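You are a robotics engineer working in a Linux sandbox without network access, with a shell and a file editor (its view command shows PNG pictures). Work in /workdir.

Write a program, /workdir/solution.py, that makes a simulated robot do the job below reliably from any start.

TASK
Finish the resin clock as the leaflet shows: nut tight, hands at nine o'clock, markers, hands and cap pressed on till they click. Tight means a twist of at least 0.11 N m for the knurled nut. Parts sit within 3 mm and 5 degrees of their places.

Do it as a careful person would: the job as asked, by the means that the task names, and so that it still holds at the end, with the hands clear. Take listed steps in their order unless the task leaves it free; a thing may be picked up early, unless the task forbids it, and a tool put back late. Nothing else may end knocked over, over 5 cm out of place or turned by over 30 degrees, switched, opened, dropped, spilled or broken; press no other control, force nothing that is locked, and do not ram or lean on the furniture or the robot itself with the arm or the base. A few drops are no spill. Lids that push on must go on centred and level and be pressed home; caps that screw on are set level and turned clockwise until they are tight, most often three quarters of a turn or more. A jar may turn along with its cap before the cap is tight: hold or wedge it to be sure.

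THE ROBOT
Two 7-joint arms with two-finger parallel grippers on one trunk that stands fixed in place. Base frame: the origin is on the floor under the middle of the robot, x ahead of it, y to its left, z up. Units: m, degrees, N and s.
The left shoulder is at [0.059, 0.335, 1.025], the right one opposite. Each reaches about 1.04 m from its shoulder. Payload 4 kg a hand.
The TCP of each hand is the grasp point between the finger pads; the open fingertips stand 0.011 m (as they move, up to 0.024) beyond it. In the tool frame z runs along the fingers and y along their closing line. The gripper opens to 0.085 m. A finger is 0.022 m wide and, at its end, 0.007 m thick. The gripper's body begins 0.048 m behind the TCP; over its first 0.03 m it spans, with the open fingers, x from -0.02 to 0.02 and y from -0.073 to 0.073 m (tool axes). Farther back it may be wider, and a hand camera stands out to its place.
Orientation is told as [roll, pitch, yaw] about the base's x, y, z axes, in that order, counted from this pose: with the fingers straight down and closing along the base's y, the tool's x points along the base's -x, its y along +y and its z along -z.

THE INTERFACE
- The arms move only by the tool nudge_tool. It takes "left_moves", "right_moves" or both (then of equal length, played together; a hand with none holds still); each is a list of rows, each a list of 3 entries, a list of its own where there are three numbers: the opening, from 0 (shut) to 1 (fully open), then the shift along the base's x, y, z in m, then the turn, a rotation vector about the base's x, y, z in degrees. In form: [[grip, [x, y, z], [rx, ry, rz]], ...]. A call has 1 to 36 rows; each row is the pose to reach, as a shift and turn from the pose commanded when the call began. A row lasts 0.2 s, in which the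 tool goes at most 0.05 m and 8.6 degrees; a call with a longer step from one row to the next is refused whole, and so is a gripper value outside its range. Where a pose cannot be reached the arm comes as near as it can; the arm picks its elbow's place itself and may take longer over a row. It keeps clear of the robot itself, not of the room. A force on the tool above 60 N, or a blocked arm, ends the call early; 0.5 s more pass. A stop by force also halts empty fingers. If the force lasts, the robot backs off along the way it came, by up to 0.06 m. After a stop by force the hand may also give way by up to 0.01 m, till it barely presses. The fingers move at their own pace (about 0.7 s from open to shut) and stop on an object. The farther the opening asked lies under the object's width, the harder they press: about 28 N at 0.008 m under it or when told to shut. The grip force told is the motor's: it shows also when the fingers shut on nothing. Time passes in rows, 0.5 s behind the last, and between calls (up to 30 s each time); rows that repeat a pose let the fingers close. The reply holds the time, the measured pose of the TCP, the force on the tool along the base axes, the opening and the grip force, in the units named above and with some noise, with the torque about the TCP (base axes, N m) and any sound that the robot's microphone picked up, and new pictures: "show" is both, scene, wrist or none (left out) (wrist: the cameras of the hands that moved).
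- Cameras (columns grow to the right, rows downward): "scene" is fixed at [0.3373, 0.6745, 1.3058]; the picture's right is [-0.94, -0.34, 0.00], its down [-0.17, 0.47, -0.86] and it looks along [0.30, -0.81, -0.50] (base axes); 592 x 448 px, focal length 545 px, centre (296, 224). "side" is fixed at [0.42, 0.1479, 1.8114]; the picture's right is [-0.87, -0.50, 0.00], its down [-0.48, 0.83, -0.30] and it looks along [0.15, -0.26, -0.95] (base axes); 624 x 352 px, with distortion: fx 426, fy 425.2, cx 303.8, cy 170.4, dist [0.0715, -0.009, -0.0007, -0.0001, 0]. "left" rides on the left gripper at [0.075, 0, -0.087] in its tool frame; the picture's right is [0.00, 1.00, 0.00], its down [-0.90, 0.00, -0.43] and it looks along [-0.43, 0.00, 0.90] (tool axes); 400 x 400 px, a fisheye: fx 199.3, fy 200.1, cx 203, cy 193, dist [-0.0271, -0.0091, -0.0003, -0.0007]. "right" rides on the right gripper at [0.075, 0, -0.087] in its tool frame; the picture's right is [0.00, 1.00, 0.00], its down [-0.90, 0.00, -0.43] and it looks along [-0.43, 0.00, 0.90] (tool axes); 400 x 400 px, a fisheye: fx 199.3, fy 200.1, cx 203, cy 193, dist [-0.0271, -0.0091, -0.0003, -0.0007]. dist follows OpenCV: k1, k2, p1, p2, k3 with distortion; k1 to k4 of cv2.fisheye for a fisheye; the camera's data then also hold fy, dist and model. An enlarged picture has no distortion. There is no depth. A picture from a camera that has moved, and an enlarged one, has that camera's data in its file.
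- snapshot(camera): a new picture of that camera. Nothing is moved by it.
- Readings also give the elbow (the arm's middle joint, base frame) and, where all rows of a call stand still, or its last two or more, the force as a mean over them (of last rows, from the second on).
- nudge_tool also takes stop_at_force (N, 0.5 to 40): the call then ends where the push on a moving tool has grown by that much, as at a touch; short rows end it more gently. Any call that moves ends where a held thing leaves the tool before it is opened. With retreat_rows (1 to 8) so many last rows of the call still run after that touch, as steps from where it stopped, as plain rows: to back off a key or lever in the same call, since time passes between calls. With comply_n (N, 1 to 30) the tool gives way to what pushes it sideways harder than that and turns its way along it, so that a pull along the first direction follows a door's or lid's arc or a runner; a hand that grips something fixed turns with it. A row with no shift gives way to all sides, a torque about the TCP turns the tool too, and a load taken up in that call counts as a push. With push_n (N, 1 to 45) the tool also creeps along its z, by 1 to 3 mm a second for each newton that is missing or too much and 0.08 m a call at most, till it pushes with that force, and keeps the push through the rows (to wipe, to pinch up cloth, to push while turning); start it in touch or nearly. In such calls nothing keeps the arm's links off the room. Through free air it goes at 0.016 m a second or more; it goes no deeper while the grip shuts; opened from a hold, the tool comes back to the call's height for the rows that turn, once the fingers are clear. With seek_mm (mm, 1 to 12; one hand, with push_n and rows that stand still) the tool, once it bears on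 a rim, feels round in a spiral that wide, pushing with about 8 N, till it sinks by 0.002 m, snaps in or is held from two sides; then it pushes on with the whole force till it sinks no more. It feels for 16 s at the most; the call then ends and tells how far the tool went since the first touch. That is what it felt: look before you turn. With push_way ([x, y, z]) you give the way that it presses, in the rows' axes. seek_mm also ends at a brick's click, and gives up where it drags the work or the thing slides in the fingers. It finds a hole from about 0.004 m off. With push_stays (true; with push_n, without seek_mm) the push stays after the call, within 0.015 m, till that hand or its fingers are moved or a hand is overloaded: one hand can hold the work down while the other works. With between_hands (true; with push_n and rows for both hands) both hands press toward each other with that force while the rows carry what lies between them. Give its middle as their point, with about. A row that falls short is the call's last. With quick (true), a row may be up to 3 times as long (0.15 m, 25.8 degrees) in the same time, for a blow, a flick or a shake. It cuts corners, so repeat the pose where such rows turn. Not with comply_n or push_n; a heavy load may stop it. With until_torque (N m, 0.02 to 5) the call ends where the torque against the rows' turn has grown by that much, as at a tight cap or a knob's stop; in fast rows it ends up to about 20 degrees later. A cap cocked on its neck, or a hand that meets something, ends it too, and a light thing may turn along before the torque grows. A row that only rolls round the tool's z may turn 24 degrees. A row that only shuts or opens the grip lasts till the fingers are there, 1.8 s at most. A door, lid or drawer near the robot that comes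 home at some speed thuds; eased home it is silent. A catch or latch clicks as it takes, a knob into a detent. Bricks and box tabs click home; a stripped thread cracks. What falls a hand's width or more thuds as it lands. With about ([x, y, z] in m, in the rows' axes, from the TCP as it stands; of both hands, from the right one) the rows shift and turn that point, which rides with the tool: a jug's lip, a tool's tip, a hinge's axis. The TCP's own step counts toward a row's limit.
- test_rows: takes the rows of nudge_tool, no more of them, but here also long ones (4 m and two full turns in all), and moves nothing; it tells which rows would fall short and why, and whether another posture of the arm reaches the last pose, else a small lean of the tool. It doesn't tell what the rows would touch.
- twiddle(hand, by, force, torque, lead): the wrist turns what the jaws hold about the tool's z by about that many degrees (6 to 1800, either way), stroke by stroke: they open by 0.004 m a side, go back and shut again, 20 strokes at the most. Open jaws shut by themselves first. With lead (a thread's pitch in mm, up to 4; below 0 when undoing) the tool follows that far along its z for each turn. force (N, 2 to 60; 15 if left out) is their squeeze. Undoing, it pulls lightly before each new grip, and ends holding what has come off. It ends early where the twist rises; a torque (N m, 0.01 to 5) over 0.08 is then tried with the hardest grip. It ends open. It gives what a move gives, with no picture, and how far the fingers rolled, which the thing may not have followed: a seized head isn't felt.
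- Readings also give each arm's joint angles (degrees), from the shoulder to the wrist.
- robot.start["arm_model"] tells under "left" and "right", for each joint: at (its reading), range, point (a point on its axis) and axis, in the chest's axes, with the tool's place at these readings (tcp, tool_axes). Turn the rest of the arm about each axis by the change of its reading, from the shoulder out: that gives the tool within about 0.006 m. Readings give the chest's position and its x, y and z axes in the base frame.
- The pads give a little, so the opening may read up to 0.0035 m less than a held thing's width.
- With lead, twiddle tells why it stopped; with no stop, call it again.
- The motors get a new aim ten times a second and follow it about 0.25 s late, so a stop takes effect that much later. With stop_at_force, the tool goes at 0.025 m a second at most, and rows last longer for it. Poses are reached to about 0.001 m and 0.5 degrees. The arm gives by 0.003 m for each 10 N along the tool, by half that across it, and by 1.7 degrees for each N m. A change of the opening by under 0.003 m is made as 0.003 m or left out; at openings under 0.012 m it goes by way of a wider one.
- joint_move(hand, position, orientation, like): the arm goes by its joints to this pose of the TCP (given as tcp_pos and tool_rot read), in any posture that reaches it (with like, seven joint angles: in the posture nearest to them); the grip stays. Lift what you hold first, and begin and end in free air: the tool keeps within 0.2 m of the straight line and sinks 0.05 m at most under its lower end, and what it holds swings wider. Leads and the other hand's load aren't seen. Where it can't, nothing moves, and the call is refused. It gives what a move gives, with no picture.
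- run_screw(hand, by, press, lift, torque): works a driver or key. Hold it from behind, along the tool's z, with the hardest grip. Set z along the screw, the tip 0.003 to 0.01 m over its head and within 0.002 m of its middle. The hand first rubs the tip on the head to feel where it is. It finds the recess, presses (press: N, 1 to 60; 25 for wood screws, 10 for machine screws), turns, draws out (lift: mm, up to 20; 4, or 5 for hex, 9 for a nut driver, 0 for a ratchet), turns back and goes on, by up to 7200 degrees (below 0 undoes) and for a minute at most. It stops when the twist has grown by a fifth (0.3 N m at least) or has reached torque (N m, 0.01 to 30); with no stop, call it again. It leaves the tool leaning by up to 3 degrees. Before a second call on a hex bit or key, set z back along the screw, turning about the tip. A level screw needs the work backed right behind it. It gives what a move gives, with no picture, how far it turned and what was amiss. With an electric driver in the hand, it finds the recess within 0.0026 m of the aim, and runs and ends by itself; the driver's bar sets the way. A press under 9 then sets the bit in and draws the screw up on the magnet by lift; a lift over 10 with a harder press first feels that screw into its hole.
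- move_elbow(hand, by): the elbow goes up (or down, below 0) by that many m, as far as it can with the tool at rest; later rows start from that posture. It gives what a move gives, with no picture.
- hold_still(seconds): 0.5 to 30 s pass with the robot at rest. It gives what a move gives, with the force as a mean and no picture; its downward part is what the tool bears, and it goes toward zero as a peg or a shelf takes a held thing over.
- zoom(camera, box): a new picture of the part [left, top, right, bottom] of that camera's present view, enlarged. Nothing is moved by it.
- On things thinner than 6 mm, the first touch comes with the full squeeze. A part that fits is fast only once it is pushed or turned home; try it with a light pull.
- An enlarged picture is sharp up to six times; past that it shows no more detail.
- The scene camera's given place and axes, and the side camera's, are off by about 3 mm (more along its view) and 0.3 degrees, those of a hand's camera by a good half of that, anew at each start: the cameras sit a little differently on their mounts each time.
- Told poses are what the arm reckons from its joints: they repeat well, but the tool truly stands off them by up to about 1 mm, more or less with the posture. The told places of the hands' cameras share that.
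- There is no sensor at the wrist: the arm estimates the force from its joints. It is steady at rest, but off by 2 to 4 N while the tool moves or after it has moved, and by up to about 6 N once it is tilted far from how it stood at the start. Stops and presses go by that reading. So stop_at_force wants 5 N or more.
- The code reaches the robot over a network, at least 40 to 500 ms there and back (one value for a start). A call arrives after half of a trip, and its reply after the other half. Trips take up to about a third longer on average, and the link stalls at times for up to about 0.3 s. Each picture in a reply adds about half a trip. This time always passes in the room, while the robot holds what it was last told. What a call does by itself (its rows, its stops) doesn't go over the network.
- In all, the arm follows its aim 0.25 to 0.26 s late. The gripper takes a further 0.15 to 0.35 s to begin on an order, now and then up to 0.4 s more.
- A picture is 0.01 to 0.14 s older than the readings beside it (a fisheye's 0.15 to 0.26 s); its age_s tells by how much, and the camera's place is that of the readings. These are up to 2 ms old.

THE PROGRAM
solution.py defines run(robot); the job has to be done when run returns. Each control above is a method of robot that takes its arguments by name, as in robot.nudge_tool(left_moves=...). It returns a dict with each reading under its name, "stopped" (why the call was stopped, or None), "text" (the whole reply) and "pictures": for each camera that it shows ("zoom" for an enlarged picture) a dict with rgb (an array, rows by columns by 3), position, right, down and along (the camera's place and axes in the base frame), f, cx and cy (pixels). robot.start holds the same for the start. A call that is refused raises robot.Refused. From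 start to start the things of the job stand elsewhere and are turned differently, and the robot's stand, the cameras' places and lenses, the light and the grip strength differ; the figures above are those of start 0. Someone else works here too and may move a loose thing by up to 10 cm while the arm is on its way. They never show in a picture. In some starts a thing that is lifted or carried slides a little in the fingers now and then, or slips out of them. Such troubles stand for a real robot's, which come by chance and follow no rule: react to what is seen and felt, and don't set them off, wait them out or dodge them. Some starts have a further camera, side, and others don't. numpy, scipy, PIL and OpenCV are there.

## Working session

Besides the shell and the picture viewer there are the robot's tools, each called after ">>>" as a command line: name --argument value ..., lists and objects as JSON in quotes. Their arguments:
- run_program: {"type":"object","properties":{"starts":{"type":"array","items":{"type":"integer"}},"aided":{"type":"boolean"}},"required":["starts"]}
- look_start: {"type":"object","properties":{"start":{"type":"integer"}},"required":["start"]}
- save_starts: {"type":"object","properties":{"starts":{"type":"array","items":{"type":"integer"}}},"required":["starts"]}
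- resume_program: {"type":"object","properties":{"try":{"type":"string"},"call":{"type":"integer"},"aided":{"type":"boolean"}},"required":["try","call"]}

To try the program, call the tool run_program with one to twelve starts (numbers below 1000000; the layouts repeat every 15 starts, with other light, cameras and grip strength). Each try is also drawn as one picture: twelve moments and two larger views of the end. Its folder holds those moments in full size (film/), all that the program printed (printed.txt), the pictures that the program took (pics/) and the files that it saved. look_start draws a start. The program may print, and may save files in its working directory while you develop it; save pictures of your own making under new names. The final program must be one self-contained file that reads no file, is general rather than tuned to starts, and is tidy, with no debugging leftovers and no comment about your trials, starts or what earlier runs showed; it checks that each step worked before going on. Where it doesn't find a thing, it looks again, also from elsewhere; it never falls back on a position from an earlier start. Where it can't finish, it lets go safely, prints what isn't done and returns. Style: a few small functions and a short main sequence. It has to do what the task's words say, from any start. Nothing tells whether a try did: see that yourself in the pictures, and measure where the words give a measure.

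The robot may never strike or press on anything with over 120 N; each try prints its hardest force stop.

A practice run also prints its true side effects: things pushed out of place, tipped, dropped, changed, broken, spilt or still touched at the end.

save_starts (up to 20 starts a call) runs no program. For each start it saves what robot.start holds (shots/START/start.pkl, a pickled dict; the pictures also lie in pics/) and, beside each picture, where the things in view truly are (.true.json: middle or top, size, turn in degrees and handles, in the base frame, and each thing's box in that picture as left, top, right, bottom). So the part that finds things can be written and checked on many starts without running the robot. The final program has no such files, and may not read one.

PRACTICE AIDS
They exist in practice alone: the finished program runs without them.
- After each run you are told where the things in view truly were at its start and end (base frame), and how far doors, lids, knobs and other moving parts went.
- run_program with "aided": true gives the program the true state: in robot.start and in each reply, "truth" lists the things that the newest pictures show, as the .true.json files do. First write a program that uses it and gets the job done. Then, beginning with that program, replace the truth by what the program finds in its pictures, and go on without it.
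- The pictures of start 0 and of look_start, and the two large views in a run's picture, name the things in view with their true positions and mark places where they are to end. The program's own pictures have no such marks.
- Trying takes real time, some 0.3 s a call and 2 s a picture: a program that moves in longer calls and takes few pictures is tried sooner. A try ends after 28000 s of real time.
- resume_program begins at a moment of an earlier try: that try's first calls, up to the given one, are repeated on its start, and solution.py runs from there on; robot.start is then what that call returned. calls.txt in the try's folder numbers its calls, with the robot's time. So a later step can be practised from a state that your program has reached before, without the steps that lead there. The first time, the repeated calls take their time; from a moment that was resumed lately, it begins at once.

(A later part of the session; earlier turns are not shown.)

```bash
cd /workdir; ls; wc -l src/*.py; cat build.sh
```

```text
__pycache__
build.sh
dev
pics
runs
sheet.py
shots
solution.py
src
start0
tab.py
  274 src/a_base.py
  204 src/b_vision.py
  279 src/c_find.py
  272 src/d_bench.py
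  160 src/e_plan.py
  254 src/f_skills.py
  223 src/g_run.py
 1666 total
#!/bin/sh
# ./build.sh -> final; ./build.sh d [extra] -> with debug layer
cd /workdir
if [ "$1" = d ]; then cat src/*.py dev/debug.py $2 > solution.py; else cat src/*.py > solution.py; fi
python3 -m py_compile solution.py && wc -l solution.py
```

```bash
cd /workdir; cat src/a_base.py src/b_vision.py
```

```text
"""Assembles the resin clock in the order of its leaflet, guided by the hand cameras and by touch."""
import re
from collections import namedtuple
from contextlib import suppress
from itertools import chain, product

import cv2
import numpy as np
from scipy.spatial import KDTree
from scipy.spatial.transform import Rotation

MM = 1e-3
UP = np.array([0.0, 0.0, 1.0])
BENCH = 0.74                # rough height of the table; the true one follows from the dial
FULL_OPENING = 85 * MM
HALF_PAD = 11 * MM
HOME = [-13, 13, 0, 91, 0, 76, 13]      # joint angles with the elbow up and the wrist in the middle of its range
CAMERA_PLACE = np.array([75.05, 0.0, -87.3]) * MM
CAMERA_AXES = np.array([[0, 1, 0], [-0.9027, 0, -0.4302], [-0.4302, 0, 0.9027]]).T


class Setback(Exception):
    """A step did not work out and may be tried again; the message says why."""


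class Unfinished(Exception):
    """The job cannot go on; the message says why."""


# ---------------------------------------------------------------- geometry

def unit(vector):
    return np.asarray(vector, float) / np.linalg.norm(vector)


def turn(axis, degrees):
    return Rotation.from_rotvec(unit(axis) * degrees, degrees=True).as_matrix()


def swing(start, end):
    """The shortest rotation that takes one direction into another."""
    axis = np.cross(start, end)
    return turn(axis, angle(start, end)) if np.linalg.norm(axis) > 1e-9 else np.eye(3)


def angle(a, b):
    return np.degrees(np.arccos(np.clip(unit(a) @ unit(b), -1, 1)))


def bearing(vector):
    return np.degrees(np.arctan2(vector[1], vector[0]))


def heading(degrees):
    return np.array([np.cos(np.radians(degrees)), np.sin(np.radians(degrees)), 0.0])


def wrap(degrees):
    return (degrees + 180) % 360 - 180


def at_height(point, height):
    return np.array([point[0], point[1], height])


def distance(a, b):
    """Distance on the level."""
    return np.linalg.norm((np.asarray(a) - b)[..., :2], axis=-1)


def attitude(facing, lean):
    """Tool axes with the camera on the side `facing` and the fingers leaning towards that side."""
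    return turn(UP, facing) @ turn([0, 1, 0], -lean) @ np.diag([1.0, -1.0, -1.0])


def tip_length(opening):
    """How far the fingertips stand beyond the TCP."""
    return np.interp(opening / MM, [20, 35, 50, 70, 85], [24, 22.9, 20.73, 16.1, 10.88]) * MM


def project(view, points):
    local = (points - view['position']) @ np.array([view['right'], view['down'], view['along']]).T
    flat = local[..., :2] / local[..., 2:]
    if view.get('model') == 'fisheye':
        radius = np.linalg.norm(flat, axis=-1, keepdims=True) + 1e-9
        theta = np.arctan(radius)
        flat = flat / radius * theta * np.polyval([*view['dist'][::-1], 1], theta ** 2)
    return flat * [view['f'], view.get('fy', view['f'])] + [view['cx'], view['cy']]


# ---------------------------------------------------------------- one arm

class Arm:
    """Moves one arm to absolute poses and takes pictures with its camera."""

    clicked = False                     # whether the latest sound was that of a part clicking home

    def __init__(self, robot, name):
        self.robot, self.name, self.reading = robot, name, robot.start
        self.side = 1 if name == 'left' else -1
        model = robot.start['arm_model'][name]
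        joints = np.array(model['point'])
        self.shoulder = robot.start['chest position'] + joints[1] @ robot.start['chest axes']
        self.rest = self.shoulder + [0.39, 0.085 * self.side, 0.025]
        self.span = np.linalg.norm(joints[3] - joints[1]) + np.linalg.norm(joints[5] - joints[3])
        self.hand_length = np.linalg.norm(joints[5] - model['tcp'])
        self.roll_sense = np.sign(np.dot(model['axis'][6], model['tool_axes'][2]))
        self.lens = robot.start['pictures'][name]
        self.opening = FULL_OPENING
        self.cruise = BENCH + 0.2       # lowest height of the TCP on its way between places
        self.mount_error = np.zeros(3)
        self.height_error = 0.0         # how much higher than the dial's true height this arm feels it
        self.camera_offsets = []
        self.load = None                # the held part, in tool axes

    @property
    def pos(self):
        return np.array(self.reading[self.name + '_tcp_pos'])

    @property
    def rot(self):
        told = Rotation.from_euler('xyz', self.reading[self.name + '_tool_rot'], degrees=True)
        return told.as_matrix() @ np.diag([-1.0, 1.0, -1.0])

    @property
    def width(self):
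        return self.reading[self.name + '_grip_width']

    @property
    def joints(self):
        return np.array(self.reading[self.name + '_joint angles'])

    @property
    def tangled(self):
        """Whether the elbow has drifted or the wrist has turned over, which costs the last joint part of its range."""
        return abs(self.outward(self.pos) - self.roll_sense * self.joints[6] - self.twist(self.pos, self.rot)) > 22

    @property
    def held(self):
        return self.load.moved(self.pos, self.rot)

    @held.setter
    def held(self, part):
        self.load = part.moved(-self.pos @ self.rot, self.rot.T)

    def outward(self, point):
        return bearing(point - self.shoulder)

    def twist(self, pos, rot):
        """Bearing of the camera's side, counted so that the wrist never passes its stop."""
        facing = bearing(swing(rot[:, 2], -UP) @ rot[:, 0])
        return self.outward(pos) + wrap(facing - self.outward(pos))

    def reaches(self, pos, rot):
        wrist = pos - self.hand_length * rot[:, 2]
        return (np.linalg.norm(wrist - self.shoulder) < self.span - 12 * MM
                and abs(self.twist(pos, rot) - self.outward(pos)) < 140)

    def least_lean(self, point, start):
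        """The smallest outward lean, from `start` on, with which the TCP gets to the point."""
        return next((lean for lean in range(start, 50) if self.reaches(point, attitude(self.outward(point), lean))), 50)

    def call(self, control, **arguments):
        reply = control(**arguments)
        for sound in re.findall(r'snap|click|pop', ' '.join(re.findall(r'^heard.*', reply['text'], re.M))):
            Arm.clicked = sound != 'pop'
        if self.name + '_tcp_pos' in reply:
            self.reading = reply
        return reply

    def play(self, rows, **options):
        """Sends rows of (shift, turn); returns why they were stopped, or None."""
        grip = float(np.clip(self.opening / FULL_OPENING, 0, 1))
        moves = [[grip, [float(v) for v in shift], [float(v) for v in spin]] for shift, spin in rows]
        return self.call(self.robot.nudge_tool, **{self.name + '_moves': moves}, **options)['stopped']

    def route(self, pos, rot, step):
        """Poses along the straight way from the present pose to this one."""
        pos0, rot0 = self.pos, self.rot
        twist0, twist1 = self.twist(pos0, rot0), self.twist(pos, rot)
        turning = angle(rot0[:, 2], rot[:, 2]) * 1.2 + abs(twist1 - twist0)
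        count = int(max(np.linalg.norm(pos - pos0) / step, turning / 7.5)) + 1
        return [(pos0, rot0)] + [
            (pos0 + s * (pos - pos0),
             swing(-UP, rot0[:, 2] * (1 - s) + rot[:, 2] * s) @ attitude(twist0 + s * (twist1 - twist0), 0))
            for s in np.arange(1, count + 1) / count]

    def follow(self, route, **options):
        """Goes through the poses, or up to a touch that the options ask for; losing the load is a setback."""
        for first in range(0, len(route) - 1, 22):
            (pos0, rot0), *poses = route[first:first + 23]
            rows = [(pos - pos0, Rotation.from_matrix(rot @ rot0.T).as_rotvec(degrees=True)) for pos, rot in poses]
            stopped = self.play(rows + rows[-1:] * 2, **options)
            if stopped:
                harmless = self.load is None if 'left the tool' in stopped else bool(options)
                if not harmless:
                    raise Setback(stopped)
                if not options:
                    self.move(*route[-1])
                return

    def move(self, pos, rot=None):
        self.follow(self.route(pos, self.rot if rot is None else rot, 40 * MM))

    def rise(self):
        if self.pos[2] < self.cruise - 4 * MM:
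            self.move(at_height(self.pos, self.cruise))

    def travel(self, pos, rot):
        """Goes to the pose over the top of everything on the bench."""
        self.rise()
        self.move(at_height(pos, max(pos[2], self.cruise)), rot)
        if pos[2] < self.cruise:
            self.move(pos, rot)

    def go_home(self):
        for _ in range(4):
            with suppress(self.robot.Refused):
                return self.call(self.robot.joint_move, hand=self.name, position=self.rest.tolist(),
                                 orientation=[0, 0, 180], like=HOME)
        raise Setback('the %s arm finds no way to its rest' % self.name)

    def park(self):
        if np.linalg.norm(self.pos - self.rest) > 20 * MM:
            self.travel(self.rest, attitude(0, 0))
        if abs(self.joints - HOME).max() > 8:
            self.go_home()

    def feel(self, pos, force=7):
        """Goes slowly towards the place until it touches something."""
        self.follow(self.route(pos, self.rot, 2.5 * MM), stop_at_force=force)

    def downward(self, force):
        """The way to push: the arm yields outwards under load, so a firm push is aimed a little inwards."""
        return unit(-UP - heading(self.outward(self.pos)) * (0.3 if force > 10 else 0))

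    def push(self, force, way=None):
        way = self.downward(force) if way is None else way
        self.play([(np.zeros(3), np.zeros(3))] * 4, push_n=force, push_way=way.tolist())

    def grip(self, opening):
        self.opening = opening
        self.play([(np.zeros(3), np.zeros(3))])

    def release(self):
        self.load = None
        self.grip(max(self.width + 8 * MM, 14 * MM))

    def look(self, point, radius):
        """An enlarged picture of the surroundings of a point, with the camera's corrected place."""
        axes = self.rot @ CAMERA_AXES
        eye = self.pos + self.rot @ CAMERA_PLACE
        camera = dict(self.lens, position=eye, right=axes[:, 0], down=axes[:, 1], along=axes[:, 2])
        half = max(24, np.arctan(radius / np.linalg.norm(point - eye)) * camera['f'])
        size = np.array(camera['rgb'].shape[1::-1])
        middle = np.clip(project(camera, point), half, size - half)
        box = np.clip([middle - half, middle + half], 0, size).round().astype(int)
        view = dict(self.call(self.robot.zoom, camera=self.name, box=box.ravel().tolist())['pictures']['zoom'])
        axes = np.array([view['right'], view['down'], view['along']]).T
        rot = Rotation.from_matrix(axes @ CAMERA_AXES.T).as_matrix()
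        self.camera_offsets.append(self.pos + rot @ CAMERA_PLACE - view['position'])
        told = view['position'] + np.median(self.camera_offsets, axis=0)
        view.update(position=told + rot @ self.mount_error, tcp=told - rot @ CAMERA_PLACE, rot=rot)
        return view

    def perch(self, eye):
        """Brings the camera to `eye`, looking about straight down."""
        tried = (attitude(self.outward(eye), lean) for lean in range(16, 50, 4))
        rot = next((rot for rot in tried if self.reaches(eye - rot @ CAMERA_PLACE, rot)), attitude(self.outward(eye), 50))
        self.travel(eye - rot @ CAMERA_PLACE, rot)

    def look_from(self, offset, point, radius):
        self.perch(point + offset)
        return self.look(point, radius)

# ---------------------------------------------------------------- shapes of the kit, in mm

# cylinders: (radius, bottom, top, rounding); rims: (x, y, z, radius, facing); blade: half of a flat outline;
# dome: how much of the cylinder's top is domed
Shape = namedtuple('Shape', 'cylinders rims blade colour dome', defaults=((), (), None, 0))
HOLES = {hour: (*(108 * heading(-30 * hour))[:2], 0, 3 if hour % 3 else 4, 1) for hour in range(1, 13)}
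SHAPES = {
    'brass marker': Shape([(10, 0, 12, 2), (4, -8, 0, 0)], colour='brass'),
    'white marker': Shape([(7, 0, 11, 2), (2.8, -7.7, 0, 0)], colour='white'),
    'centre disc': Shape([(21, 0, 5, 0.5)], [(0, 0, 5, 4.5, 1)], colour='white'),
    'washer': Shape([(12.5, 0, 2, 0.3)], [(0, 0, 2, 4.7, 1)], colour='brass'),
    'nut': Shape([(10.2, 0, 8, 0.5)], [(0, 0, 8, 4.5, 1), (0, 0, 0, 4.5, -1)], colour='brass'),
    'hour hand': Shape([(9, 0, 7, 0.5)], [(0, 0, 7, 2.9, 1), (0, 0, 0, 2.9, -1)],
                       [(-21.5, 7), (0, 7), (53, 5.5), (65.5, 0)], 'red'),
    'minute hand': Shape([(9, 0, 7, 0.5)], [(0, 0, 7, 2, 1), (0, 0, 0, 2, -1)],
                         [(-21, 5), (0, 5), (83, 4.2), (95.5, 0)], 'red'),
    'cap': Shape([(7, 0, 10, 0.3)], [(0, 0, 0, 1.8, -1)], colour='brass', dome=2),
    'dial': Shape([], [(0, 0, 0, 130, 1), *HOLES.values()]),
    'board': Shape([], [], [(-165, 400), (165, 400), (165, 0)]),
    'rack': Shape([], [], [(-95, 12), (95, 12), (95, 0)]),
}
SHAFT = [(4, 0, 13.5, 0), (2.7, 15.5, 23, 0.8), (1.8, 23, 30.5, 0.6), (1.2, 30.5, 35.5, 0.6)]
BLADE_THICKNESS = 2.5


def arc(radius, start, end):
    count = int(np.clip((end - start) * radius, 2, 120))
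    turns = start + (np.arange(count) + 0.5) * (end - start) / count
    return np.c_[np.cos(turns), np.sin(turns), 0 * turns]


def outline(shape, pos, rot, eye):
    """Points on the edges that are seen from `eye`, and their outward normals across the line of sight."""
    eye = rot.T @ (eye - pos) / MM
    azimuth, away = np.arctan2(eye[1], eye[0]), np.hypot(eye[0], eye[1])
    points, normals = [], []

    def add(line, tangent, outside, rounding=0):
        normal = np.cross(tangent, eye - line)
        normal /= np.copysign(np.linalg.norm(normal, axis=1, keepdims=True), np.sum(normal * outside, 1, keepdims=True))
        points.append(line + rounding * normal)
        normals.append(normal)

    cylinders = [(radius, bottom, top - shape.dome, rounding) for radius, bottom, top, rounding in shape.cylinders]
    for radius, bottom, top, rounding in cylinders:
        if shape.dome:
            ball = (radius ** 2 + shape.dome ** 2) / (2 * shape.dome)
            ring = arc(ball, 0, 2 * np.pi) @ swing(UP, unit(eye)).T
            ring = ring[ring[:, 2] > 1 - shape.dome / ball]
            add(ring * ball + UP * (top + shape.dome - ball), np.cross(eye, ring), ring)
        graze = np.arccos(min(1, radius / away))
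        for level, blunt, facing in ((top, rounding, 1), (bottom, 0, -1)):
            far_side = (eye[2] - level) * facing > 0
            ring = arc(radius, *azimuth + np.array([graze, 2 * np.pi - graze] if far_side else [-graze, graze]))
            add(ring * (radius - blunt) + UP * (level - facing * blunt), np.cross(UP, ring), ring + facing * UP, blunt)
        count = round((top - rounding - bottom) * away / np.linalg.norm(eye))
        for flank in (azimuth + graze, azimuth - graze) if count else ():
            out = heading(np.degrees(flank))
            add(radius * out + np.outer(bottom + (np.arange(count) + 0.5) * (top - rounding - bottom) / count, UP), UP, out)
    for *middle, radius, facing in shape.rims:
        if (eye[2] - middle[2]) * facing > 0.2 * away:
            ring = arc(radius, 0, 2 * np.pi)
            add(middle + ring * radius, np.cross(UP, ring), ring)
    corners = np.array([(x, y, 0) for x, y in shape.blade] + [(x, -y, 0) for x, y in shape.blade[-2::-1]])
    for start, end in zip(corners, np.roll(corners, -1, 0)):
        out = np.cross(UP, end - start)
        line = np.linspace(start, end, int(np.linalg.norm(end - start) / 2) + 2)[1:-1]
        if cylinders:
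            upper = (out @ (eye - start) < 0) == (eye[2] > 0)
            line = line[np.linalg.norm(line, axis=1) > cylinders[0][0]] + UP * BLADE_THICKNESS * upper
        add(line, end - start, out)

    points, normals = np.vstack(points), np.vstack(normals)
    seen = ~hidden(shape, points + 0.2 * normals, eye)
    return pos + points[seen] @ rot.T * MM, normals[seen] @ rot.T


def hidden(shape, points, eye):
    """Which of the points the shape itself hides from the eye."""
    sight = (eye - points) / np.linalg.norm(eye - points, axis=1, keepdims=True)
    x, y, z = (points[:, None] + sight[:, None] * np.arange(0.4, 30, 0.7)[:, None]).T
    inside = np.zeros(x.shape, bool)
    for radius, bottom, top, rounding in shape.cylinders:
        inside |= (np.hypot(x, y) < radius - 0.3 * rounding) & (z > bottom) & (z < top - shape.dome - 0.5 * rounding)
    if shape.blade and shape.cylinders:
        joint = abs(np.hypot(x, y) - shape.cylinders[0][0]) < 1
        inside |= (abs(y) < np.interp(x, *np.array(shape.blade).T, 0, 0) - 0.5) & (z > -0.7 * joint) & (z < BLADE_THICKNESS)
    return inside.any(0)


# ---------------------------------------------------------------- matching shapes to pictures

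def sample(image, pixels, border=cv2.BORDER_REPLICATE):
    return cv2.remap(image, pixels.astype(np.float32), None, cv2.INTER_LINEAR, borderMode=border)


def tones(view):
    """Log brightness, warmth and greenness; their steps do not depend on the exposure."""
    if 'tones' not in view:
        red, green, blue = cv2.split(np.log(cv2.GaussianBlur(view['rgb'].astype(np.float32), (0, 0), 1) + 20))
        view['tones'] = np.dstack([(red + green + blue) / 3, 1.5 * (red - blue), 1.5 * green - 0.75 * (red + blue)])
    return view['tones']


def edge_maps(view, blur):
    """How clearly an edge runs through each pixel, for eight directions."""
    if ('edges', blur) not in view:
        smooth = cv2.GaussianBlur(tones(view), (0, 0), blur)
        across, down = np.gradient(smooth, axis=(1, 0))
        slopes = np.array([np.linalg.norm(across * np.cos(a) + down * np.sin(a), axis=2) * blur
                           for a in np.arange(8, dtype=np.float32) * np.pi / 8])
        sharp = np.maximum(slopes - np.roll(slopes, 4, 0), 0)
        view['edges', blur] = np.pad(sharp / (sharp + 0.025), ((0, 0), (1, 1), (1, 1)))
    return view['edges', blur]


def search(shape, views, pos, rot, span, step, frame=np.eye(3), trust=0.0):
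    """Slides the shape over a grid along the frame's x and y; returns the best edge support (0 to 1) and its place.

    Places at the end of the span lose `trust` of their support.
    """
    ticks = np.arange(-round(span / step), round(span / step) + 1) * step
    shifts = np.stack(np.meshgrid(ticks, ticks, [0.0]), -1).reshape(-1, 3) @ frame.T
    support = -trust * np.linalg.norm(shifts, axis=1) / span
    for view in views:
        points, normals = outline(shape, pos, rot, view['position'])
        towards = project(view, points + normals * step) - project(view, points)
        maps = edge_maps(view, max(1, round(0.5 * np.median(np.linalg.norm(towards, axis=1)))))
        direction = np.round(np.arctan2(towards[:, 1], towards[:, 0]) * 8 / np.pi).astype(int) % 8
        for batch in np.array_split(np.arange(len(shifts)), len(shifts) * len(points) // 20000 + 1):
            pixels = project(view, points + shifts[batch, None]) + 1.5
            pixels = np.clip(pixels, 0, np.array(maps.shape[:0:-1]) - 1).astype(int)
            support[batch] += maps[direction, pixels[..., 1], pixels[..., 0]].mean(1) / len(views)
    return support.max(), pos + shifts[support.argmax()]


def edge_offsets(view, points, normals, reach):
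    """Distance along each normal to the clearest edge within reach, and a weight for it."""
    steps = np.linspace(-reach, reach, 41)
    pixels = project(view, points[:, None] + normals[:, None] * steps[:, None])
    profile = sample(tones(view), pixels)
    pitch = np.linalg.norm(pixels[:, -1] - pixels[:, 0], axis=1, keepdims=True) / 40 + 1e-6
    slope, steps = np.linalg.norm(profile[:, 2:] - profile[:, :-2], axis=2) / (2 * pitch), steps[1:-1]
    best = (slope * np.exp(-(steps / reach) ** 2)).argmax(1)[:, None]
    peak = np.take_along_axis(slope, best, 1)
    mass = np.maximum(slope - 0.6 * peak, 0) * (abs(np.arange(39) - best) * pitch < 3)
    inside = ((pixels[:, 20] > 2) & (pixels[:, 20] < np.array(view['rgb'].shape[1::-1]) - 3)).all(1)
    return mass @ steps / (mass.sum(1) + 1e-9), inside * peak[:, 0] ** 2 / (peak[:, 0] ** 2 + 0.02 ** 2)


def solve(slopes, offsets, weights, reach, stiffness, drift):
    """Least squares that disregards stray edges and is drawn back to the first guess."""
    change = np.zeros(slopes.shape[1])
    for _ in range(4):
        weighted = slopes.T * weights / (1 + ((offsets - slopes @ change) / (0.25 * reach)) ** 2)
        change = np.linalg.solve(weighted @ slopes + stiffness, weighted @ offsets - stiffness @ drift)
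    return change


def refine(shape, views, pos, rot, leeway, reaches=(1.5, 1, 1, 0.7, 0.7), frame=np.eye(3)):
    """Fits the pose to the edges. Leeway: mm along and degrees about the frame's axes. Returns (match, pos, rot)."""
    root = np.kron(np.eye(2), frame) * 0.3 * MM / np.r_[np.array(leeway[:3]) * MM, np.radians(leeway[3:])]
    stiffness = root @ root.T
    drift = np.zeros(6)
    for reach in np.array(reaches) * MM:
        place, axes, rows = pos + drift[:3], Rotation.from_rotvec(drift[3:]).as_matrix() @ rot, []
        for view in views:
            points, normals = outline(shape, place, axes, view['position'])
            rows.append(np.c_[(normals, np.cross(points - place, normals), *edge_offsets(view, points, normals, reach))])
        slopes, offsets, weights = np.split(np.vstack(rows), [6, 7], 1)
        change = solve(slopes, offsets[:, 0], weights[:, 0], reach, stiffness, drift)
        drift += change
    match = np.mean(weights[:, 0] * np.exp(-((offsets[:, 0] - slopes @ change) / (0.35 * MM)) ** 2))
    return match, pos + drift[:3], Rotation.from_rotvec(drift[3:]).as_matrix() @ rot


def finger_outline(view, opening):
    """Edges of the two pads as this hand's camera sees them: points and normals."""
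    lines = []
    for side in (1, -1):
        y, tip = side * opening / 2 / MM, tip_length(opening) / MM
        lines += [([x, y, tip], [1, 0, 0]) for x in np.arange(-7.5, 6.5)]
        lines += [([-11.55, y, tip - back], [0, 0, 1]) for back in np.arange(4, 12)]
        lines += [([9.95, y + side * out, tip - 1.7], [0, 1, 0]) for out in np.arange(0.7, 6, 0.35)]
    points, tangents = np.array(lines).transpose(1, 0, 2) @ view['rot'].T
    points = view['tcp'] + points * MM
    normals = np.cross(tangents, view['position'] - points)
    return points, normals / np.linalg.norm(normals, axis=1, keepdims=True)


def mount_error(pictures):
    """The camera's offset on its mount, from (view, opening) pairs that show the fingertips."""
    error = np.zeros(3)
    for reach in np.array([5, 4, 3, 1.5, 0.7, 0.5]) * MM:
        rows = []
        for view, opening in pictures:
            view = dict(view, position=view['position'] + view['rot'] @ error, tones=tones(view))
            points, normals = finger_outline(view, opening)
            rows.append(np.c_[(-normals @ view['rot'], *edge_offsets(view, points, normals, reach))])
        slopes, offsets, weights = np.split(np.vstack(rows), [3, 4], 1)
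        error += solve(slopes, offsets[:, 0], weights[:, 0], reach, np.eye(3) * 1e-3, error)
    return error
```

```bash
cd /workdir; cat src/c_find.py
```

```text
# ---------------------------------------------------------------- finding things in pictures

TABLE, STAND, RACK, DIAL = -12 * MM, 8 * MM, 12 * MM, 22 * MM   # levels above the board
DIAL_RADIUS = 130 * MM
LEAST_MATCH, LEAST_IDENTITY, SURE_IDENTITY = 0.4, 0.5, 0.72


class Part:
    """A loose part: its kind, the middle of its seating face and its axes."""

    def __init__(self, kind, pos, rot, match=0.0):
        self.kind, self.pos, self.rot, self.match = kind, pos, rot, match
        self.shape = SHAPES[kind]
        self.radius, _, self.height = np.array(self.shape.cylinders[0][:3]) * MM

    @property
    def axis(self):
        return self.rot[:, 2]

    @property
    def middle(self):
        return self.pos + self.axis * self.height / 2

    @property
    def upright(self):
        return self.axis[2] > 0.8

    @property
    def needs_tipping(self):
        """Only a marker can be taken while it lies on its side."""
        return not self.upright and ('marker' not in self.kind or self.axis[2] < -0.5)

    def moved(self, shift, rot):
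        return Part(self.kind, shift + rot @ self.pos, rot @ self.rot, self.match)

    def flipped(self):
        return Part(self.kind, self.pos + self.axis * self.height, self.rot * [1, -1, -1])

    def skin(self):
        """Points on its surface."""
        rings = [arc(r, 0, 2 * np.pi)[::2] * r + UP * z for r, bottom, top, _ in self.shape.cylinders
                 for z in (bottom, (bottom + top) / 2, top)]
        for side in (1, -1) if self.shape.blade else ():
            lengths, widths = np.array(self.shape.blade).T
            along = np.arange(lengths[0], lengths[-1], 2)
            rings.append(np.c_[along, side * np.interp(along, lengths, widths), 0 * along + BLADE_THICKNESS])
        return self.pos + np.vstack(rings) @ self.rot.T * MM


def level_grid(middle, span, step):
    ticks = np.arange(-span, span, step)
    return middle + np.stack(np.meshgrid(ticks, ticks, [0.0], indexing='ij'), -1)[:, :, 0]


def on_level(view, points, height):
    """Where the lines of sight to the points reach that height."""
    sight = points - view['position']
    return points + sight * (height - points[..., 2:]) / sight[..., 2:]


def from_above(view, grid):
    """The picture's tones laid flat on the grid, and where the picture covers it."""
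    pixels = project(view, grid)
    covered = ((pixels > 1) & (pixels < np.array(view['rgb'].shape[1::-1]) - 2)).all(-1)
    return sample(tones(view), pixels), covered & ((grid - view['position']) @ view['along'] > 0)


def sea_middle(views):
    """The middle of the dial's blue paint, taken from the first picture that shows it."""
    grid = level_grid(np.array([0.7, 0, BENCH - TABLE + DIAL]), 0.6, 4 * MM)
    for view in views:
        flat, covered = from_above(view, grid)
        flat -= np.median(flat[covered], 0)
        sea = covered & (flat[..., 1] < -0.9)
        cover = cv2.blur(sea.astype(np.float32), (45, 45))
        if cover.max() > 0.3:
            densest = grid[np.unravel_index(cover.argmax(), cover.shape)]
            return grid[sea & (np.linalg.norm(grid - densest, axis=2) < 0.16)].mean(0)
    return None


def fit_dial(views, sea):
    """The dial's middle and axes, with x towards twelve, which lies in the sea."""
    rim = Shape([], SHAPES['dial'].rims[:1])
    found = [search(rim, views, sea + UP * rise, np.eye(3), 80 * MM, 4 * MM) for rise in np.arange(-40, 41, 8) * MM]
    pos = max(found, key=lambda hit: hit[0])[1]
    pos = refine(rim, views, pos, np.eye(3), (9, 9, 9, 0.01, 0.01, 0.01), (5, 4, 3, 2))[1]
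    grid = level_grid(pos, 0.13, 2 * MM)
    face = np.linalg.norm(grid - pos, axis=2) < 0.125
    blue = sum(from_above(view, grid)[0][face, 1] < -0.3 for view in views)
    turns = [turn(UP, bearing(blue @ (grid[face] - pos)) + extra) for extra in np.arange(-40, 40, 0.6)]
    holes = Shape([], list(HOLES.values()))
    rot = max(turns, key=lambda axes: search(holes, views, pos, axes, 2 * MM, 1 * MM)[0])
    return refine(SHAPES['dial'], views, pos, rot, (9, 9, 9, 0.01, 0.01, 2), (2, 1.5, 1))


def find_racks(views, grid, on_board):
    """Poses of the long black bars on the board."""
    votes, seen = np.zeros(grid.shape[:2]), np.zeros(grid.shape[:2])
    for view in views:
        flat, covered = from_above(view, grid)
        covered &= on_board & (distance(grid, view['position']) < 0.17)
        if covered.any():
            wood = np.percentile(flat[covered], 70, axis=0)
            votes += covered & (flat[..., 0] < wood[0] - 0.4) & (flat[..., 1] < wood[1] - 0.4) & (flat[..., 1] > -0.5)
            seen += covered
    dark = cv2.morphologyEx((votes > 0.5 * seen).astype(np.uint8), cv2.MORPH_CLOSE, np.ones((5, 5)))
    count, labels = cv2.connectedComponents(dark)
    racks = []
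    for points in (grid[labels == label] for label in range(1, count)):
        spread, axes = np.linalg.eigh(np.cov(points.T)) if len(points) > 400 else (np.zeros(3), None)
        if spread[2] > 0.04 ** 2 > 16 * spread[1]:
            rot = turn(UP, bearing(axes[:, 2]))
            pos = search(SHAPES['rack'], views, points.mean(0), rot, 20 * MM, 1 * MM)[1]
            racks.append(refine(SHAPES['rack'], views, pos, rot, (3, 3, 0.1, 0.01, 0.01, 3), (3, 2, 1.5, 1))[1:])
    return racks


def blobs(view, middle, span):
    """Small patches that are whiter, more golden or redder than their surroundings: (strength, colour, place)."""
    grid = level_grid(middle, span + 40 * MM, MM)
    flat, covered = from_above(view, grid)
    bright, warm, green = cv2.split(cv2.medianBlur(flat, 5))
    inside = (abs(grid - middle).max(2) < span) & (cv2.erode(covered.astype(np.uint8), np.ones((15, 15))) > 0)
    found = []
    for colour, tone, length in (('white', bright - 0.35 * warm - 0.2 * green, 55), ('brass', 0.6 * (warm + green), 35),
                                 ('red', -0.6 * green, 0)):
        ground = np.full_like(tone, -9 if length else 0.1)
        for direction in range(0, 180, 10) if length else ():
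            ends = np.round(length // 2 * (1 + np.outer([1, -1], heading(direction)[:2]))).astype(int)
            line = cv2.line(np.zeros((length, length), np.uint8), *map(tuple, ends), 1)
            line |= line[::-1, ::-1]
            ground = np.maximum(ground, cv2.morphologyEx(tone, cv2.MORPH_OPEN, line))
        strength = cv2.GaussianBlur(cv2.medianBlur(np.maximum(tone - ground, 0), 5), (0, 0), 4)
        peaks = (strength == cv2.dilate(strength, np.ones((15, 15)))) & (strength > 0.03) & inside
        found += [(level, colour, place) for level, place in zip(strength[peaks], grid[peaks])]
    return found


def resting_poses(kind):
    """The ways in which a part can rest: (axes, height of its seating face above the ground)."""
    radius, _, height, _ = SHAPES[kind].cylinders[0]
    poses = [(np.eye(3), -SHAPES[kind].cylinders[-1][1] * MM)]
    if 'marker' in kind or kind == 'cap':
        poses.append((turn([1, 0, 0], 180), height * MM))
    if 'marker' in kind or kind in ('nut', 'cap'):
        ways = range(-90, 90 if kind == 'nut' else 270, 15)
        poses += [(turn(UP, way) @ turn([0, 1, 0], 90), radius * MM) for way in ways]
    return poses


def guesses(kind, place, levels):
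    """Poses to try for a part whose middle is near `place`; levels are the grounds there, by name."""
    poses = [(rot, level + rise * (name != 'rack' or rot[2, 2] < 0.9))
             for rot, rise in resting_poses(kind) for name, level in levels.items()]
    if 'marker' in kind and 'dial' in levels:
        poses += [(np.eye(3), levels['dial'] + rise) for rise in (0, 4 * MM)]
    elif kind in ('centre disc', 'washer') and 'board' in levels:
        poses.append((np.eye(3), levels['board'] + STAND))
    half = SHAPES[kind].cylinders[0][2] / 2 * MM
    return [(np.r_[(place - rot[:, 2] * half)[:2], height], rot) for rot, height in poses]


def leaning_guesses(kind, place, levels):
    """Poses to try for a round part that has fallen and leans on something."""
    tilts = range(12, 75 if kind in ('centre disc', 'washer', 'nut') else 170, 14)
    parts = [Part(kind, np.zeros(3), turn(UP, way) @ turn([0, 1, 0], tilt)) for tilt in tilts for way in range(0, 360, 30)]
    return [(at_height(place - part.middle, level - part.skin()[:, 2].min()), part.rot)
            for part in parts for level in levels.values()]


def red_ends(views, place):
    """The two ends of the red strip nearest to `place`, where the pictures' lines of sight meet; or None."""
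    grid, along, rays = level_grid(place, 0.12, MM), None, []
    for view in views:
        flat, covered = from_above(view, grid)
        red = covered & (flat[..., 2] < -0.25)
        labels = cv2.connectedComponents(red.astype(np.uint8))[1]
        for hand in view.get('known hands', ()):
            red &= KDTree(on_level(view, hand.skin(), place[2])).query(grid)[0] > 8 * MM
        if red.sum() < 200:
            return None
        sizes = np.bincount(labels[red], minlength=labels.max() + 1)
        red &= sizes[labels] >= min(200, sizes.max())
        points = grid[red & (labels == labels[red][np.linalg.norm(grid[red] - place, axis=1).argmin()])]
        line = np.linalg.svd(points - points.mean(0), full_matrices=False)[2][0]
        along = line if along is None or along @ line > 0 else -line
        spread = (points - points.mean(0)) @ along
        rays.append([unit(points.mean(0) + along * end - view['position']) for end in (spread.min(), spread.max())])
    across = np.eye(3) - np.einsum('vei,vej->veij', rays, rays)
    eyes = np.array([view['position'] for view in views])
    return np.linalg.solve(across.sum(0), np.einsum('veij,vj->ei', across, eyes)[..., None])[..., 0]


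def hand_guesses(kind, ends, levels, leaning):
    """Poses to try for a clock hand between these ends: lying level, or else any way up."""
    middle = np.array([SHAPES[kind].blade[0][0] + SHAPES[kind].blade[-1][0], 0, BLADE_THICKNESS]) / 2 * MM
    poses = []
    for tail, tip in (ends, ends[::-1]) if ends is not None else ():
        level = turn(UP, bearing(tip - tail))
        pitched = swing(level[:, 0], tip - tail) @ level
        if leaning:
            rots = [pitched @ turn([1, 0, 0], roll) for roll in (0, 35, 90, 180, -90, -35)]
            poses += [(ends.mean(0) - rot @ middle + UP * rise, rot) for rot in rots for rise in (-2 * MM, 0, 2 * MM)]
        else:
            poses += [(at_height(ends.mean(0) - level @ middle, ground + rise), level)
                      for ground in levels.values() for rise in (0, STAND)]
    return poses


def tones_at(view, points):
    return sample(tones(view), project(view, points[None]))[0]


def tint(part, view):
    """How much of the part's body shows the colour of its kind, from 0 to 1."""
    body = np.vstack([arc(4, 0, 2 * np.pi) * part.radius * 0.8 + UP * part.height * share for share in (0.25, 0.75)])
    _, warm, green = tones_at(view, part.pos + body @ part.rot.T).T
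    likeness = {'white': (1.0 - warm - green) / 0.5, 'brass': (warm + green - 0.3) / 1.2, 'red': warm}
    return np.clip(likeness[part.shape.colour], 0, 1).mean()


def hole_contrast(face, view):
    """How much darker the middle of a level face is than the ring around it."""
    ring = arc(3, 0, 2 * np.pi) * MM
    return tones_at(view, face + 4 * ring)[:, 0].min() - tones_at(view, face + 0.8 * ring)[:, 0].mean()


def step_contrast(face, along, view):
    """How much the brightness jumps on the way from the hub's face out on to the blade."""
    out = np.arange(5, 14, 0.5)
    profiles = [tones_at(view, face + np.outer(out * side, along) * MM)[:, 0] for side in (1, -1)]
    return max(np.ptp(profile - np.polyval(np.polyfit(out, profile, 1), out)) for profile in profiles)


def right_way_up(part, views):
    """Cap and hands have much the same outline both ways up. Underneath, the cap has a hole and a hand is smooth."""
    face = part.pos + part.axis * (part.height - part.shape.dome * MM) * (part.axis[2] > 0)
    if part.shape.blade and abs(part.axis[2]) > 0.5:
        return (part.axis[2] < 0) == (max(step_contrast(face, part.rot[:, 0], view) for view in views) < 0.08)
    if part.kind == 'cap' and abs(part.axis[2]) > 0.5:
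        return (part.axis[2] < 0) == (min(hole_contrast(face, view) for view in views) > 0.1)
    return True


def identify(views, place, kinds, levels, leaning):
    """The part that explains every one of the pictures best, or None; `kinds` gives each kind its likelihood."""
    fits = []
    for kind in kinds:
        shape = SHAPES[kind]
        if shape.blade:
            tried = hand_guesses(kind, red_ends(views, place), levels, leaning)
        else:
            tried = (leaning_guesses if leaning else guesses)(kind, place, levels)
        span, step = (9 + shape.cylinders[0][0] / 3) * MM, (1.5 if leaning else 1) * MM
        found = [(*search(shape, views, pos, rot, span, step), rot) for pos, rot in tried]
        for _, pos, rot in sorted(found, key=lambda hit: -hit[0])[:14 if leaning else 6]:
            spin = 8 if shape.blade or abs(rot[2, 2]) < 0.5 else 0.01
            if leaning:
                pos, rot = refine(shape, views, pos, rot, (3, 3, 3, 15, 15, 15), (3, 2.5, 2))[1:]
            pos, rot = refine(shape, views, pos, rot, (3, 3, 2, 8, 8, 8) if leaning else (3, 3, 0.7, 1, 1, spin))[1:]
            matches = [refine(shape, [view], pos, rot, (0.3, 0.3) + (0.01,) * 4, (0.8, 0.7))[0]
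                       * tint(Part(kind, pos, rot), view) for view in views]
            support = search(shape, views, pos, rot, MM, MM)[0]
            doubt = 0.06 * (leaning and not (shape.blade and rot[2, 2] < -0.5))
            fits.append(Part(kind, pos, rot, np.prod([support, *matches]) ** (1 / (1 + len(views))) - doubt))
    fits = [part for part in fits if part.match > LEAST_IDENTITY and right_way_up(part, views)]
    return max(fits, key=lambda part: part.match * kinds[part.kind], default=None)


def relocate(part, views, span, leeway, frame=np.eye(3)):
    """The part as these pictures show it, near its expected pose; None if it is not there."""
    spins = np.arange(-24, 25, 1.5) if part.shape.blade else [0]
    found = [(*search(part.shape, views, part.pos, rot, span, 0.7 * MM, frame, 0.15), rot)
             for rot in (turn(part.axis, spin) @ part.rot for spin in spins)]
    match, pos, rot = refine(part.shape, views, *max(found, key=lambda hit: hit[0])[1:], leeway, frame=frame)
    found = Part(part.kind, pos, rot, match)
    return found if match > LEAST_MATCH and tint(found, views[0]) > 0.35 else None
```

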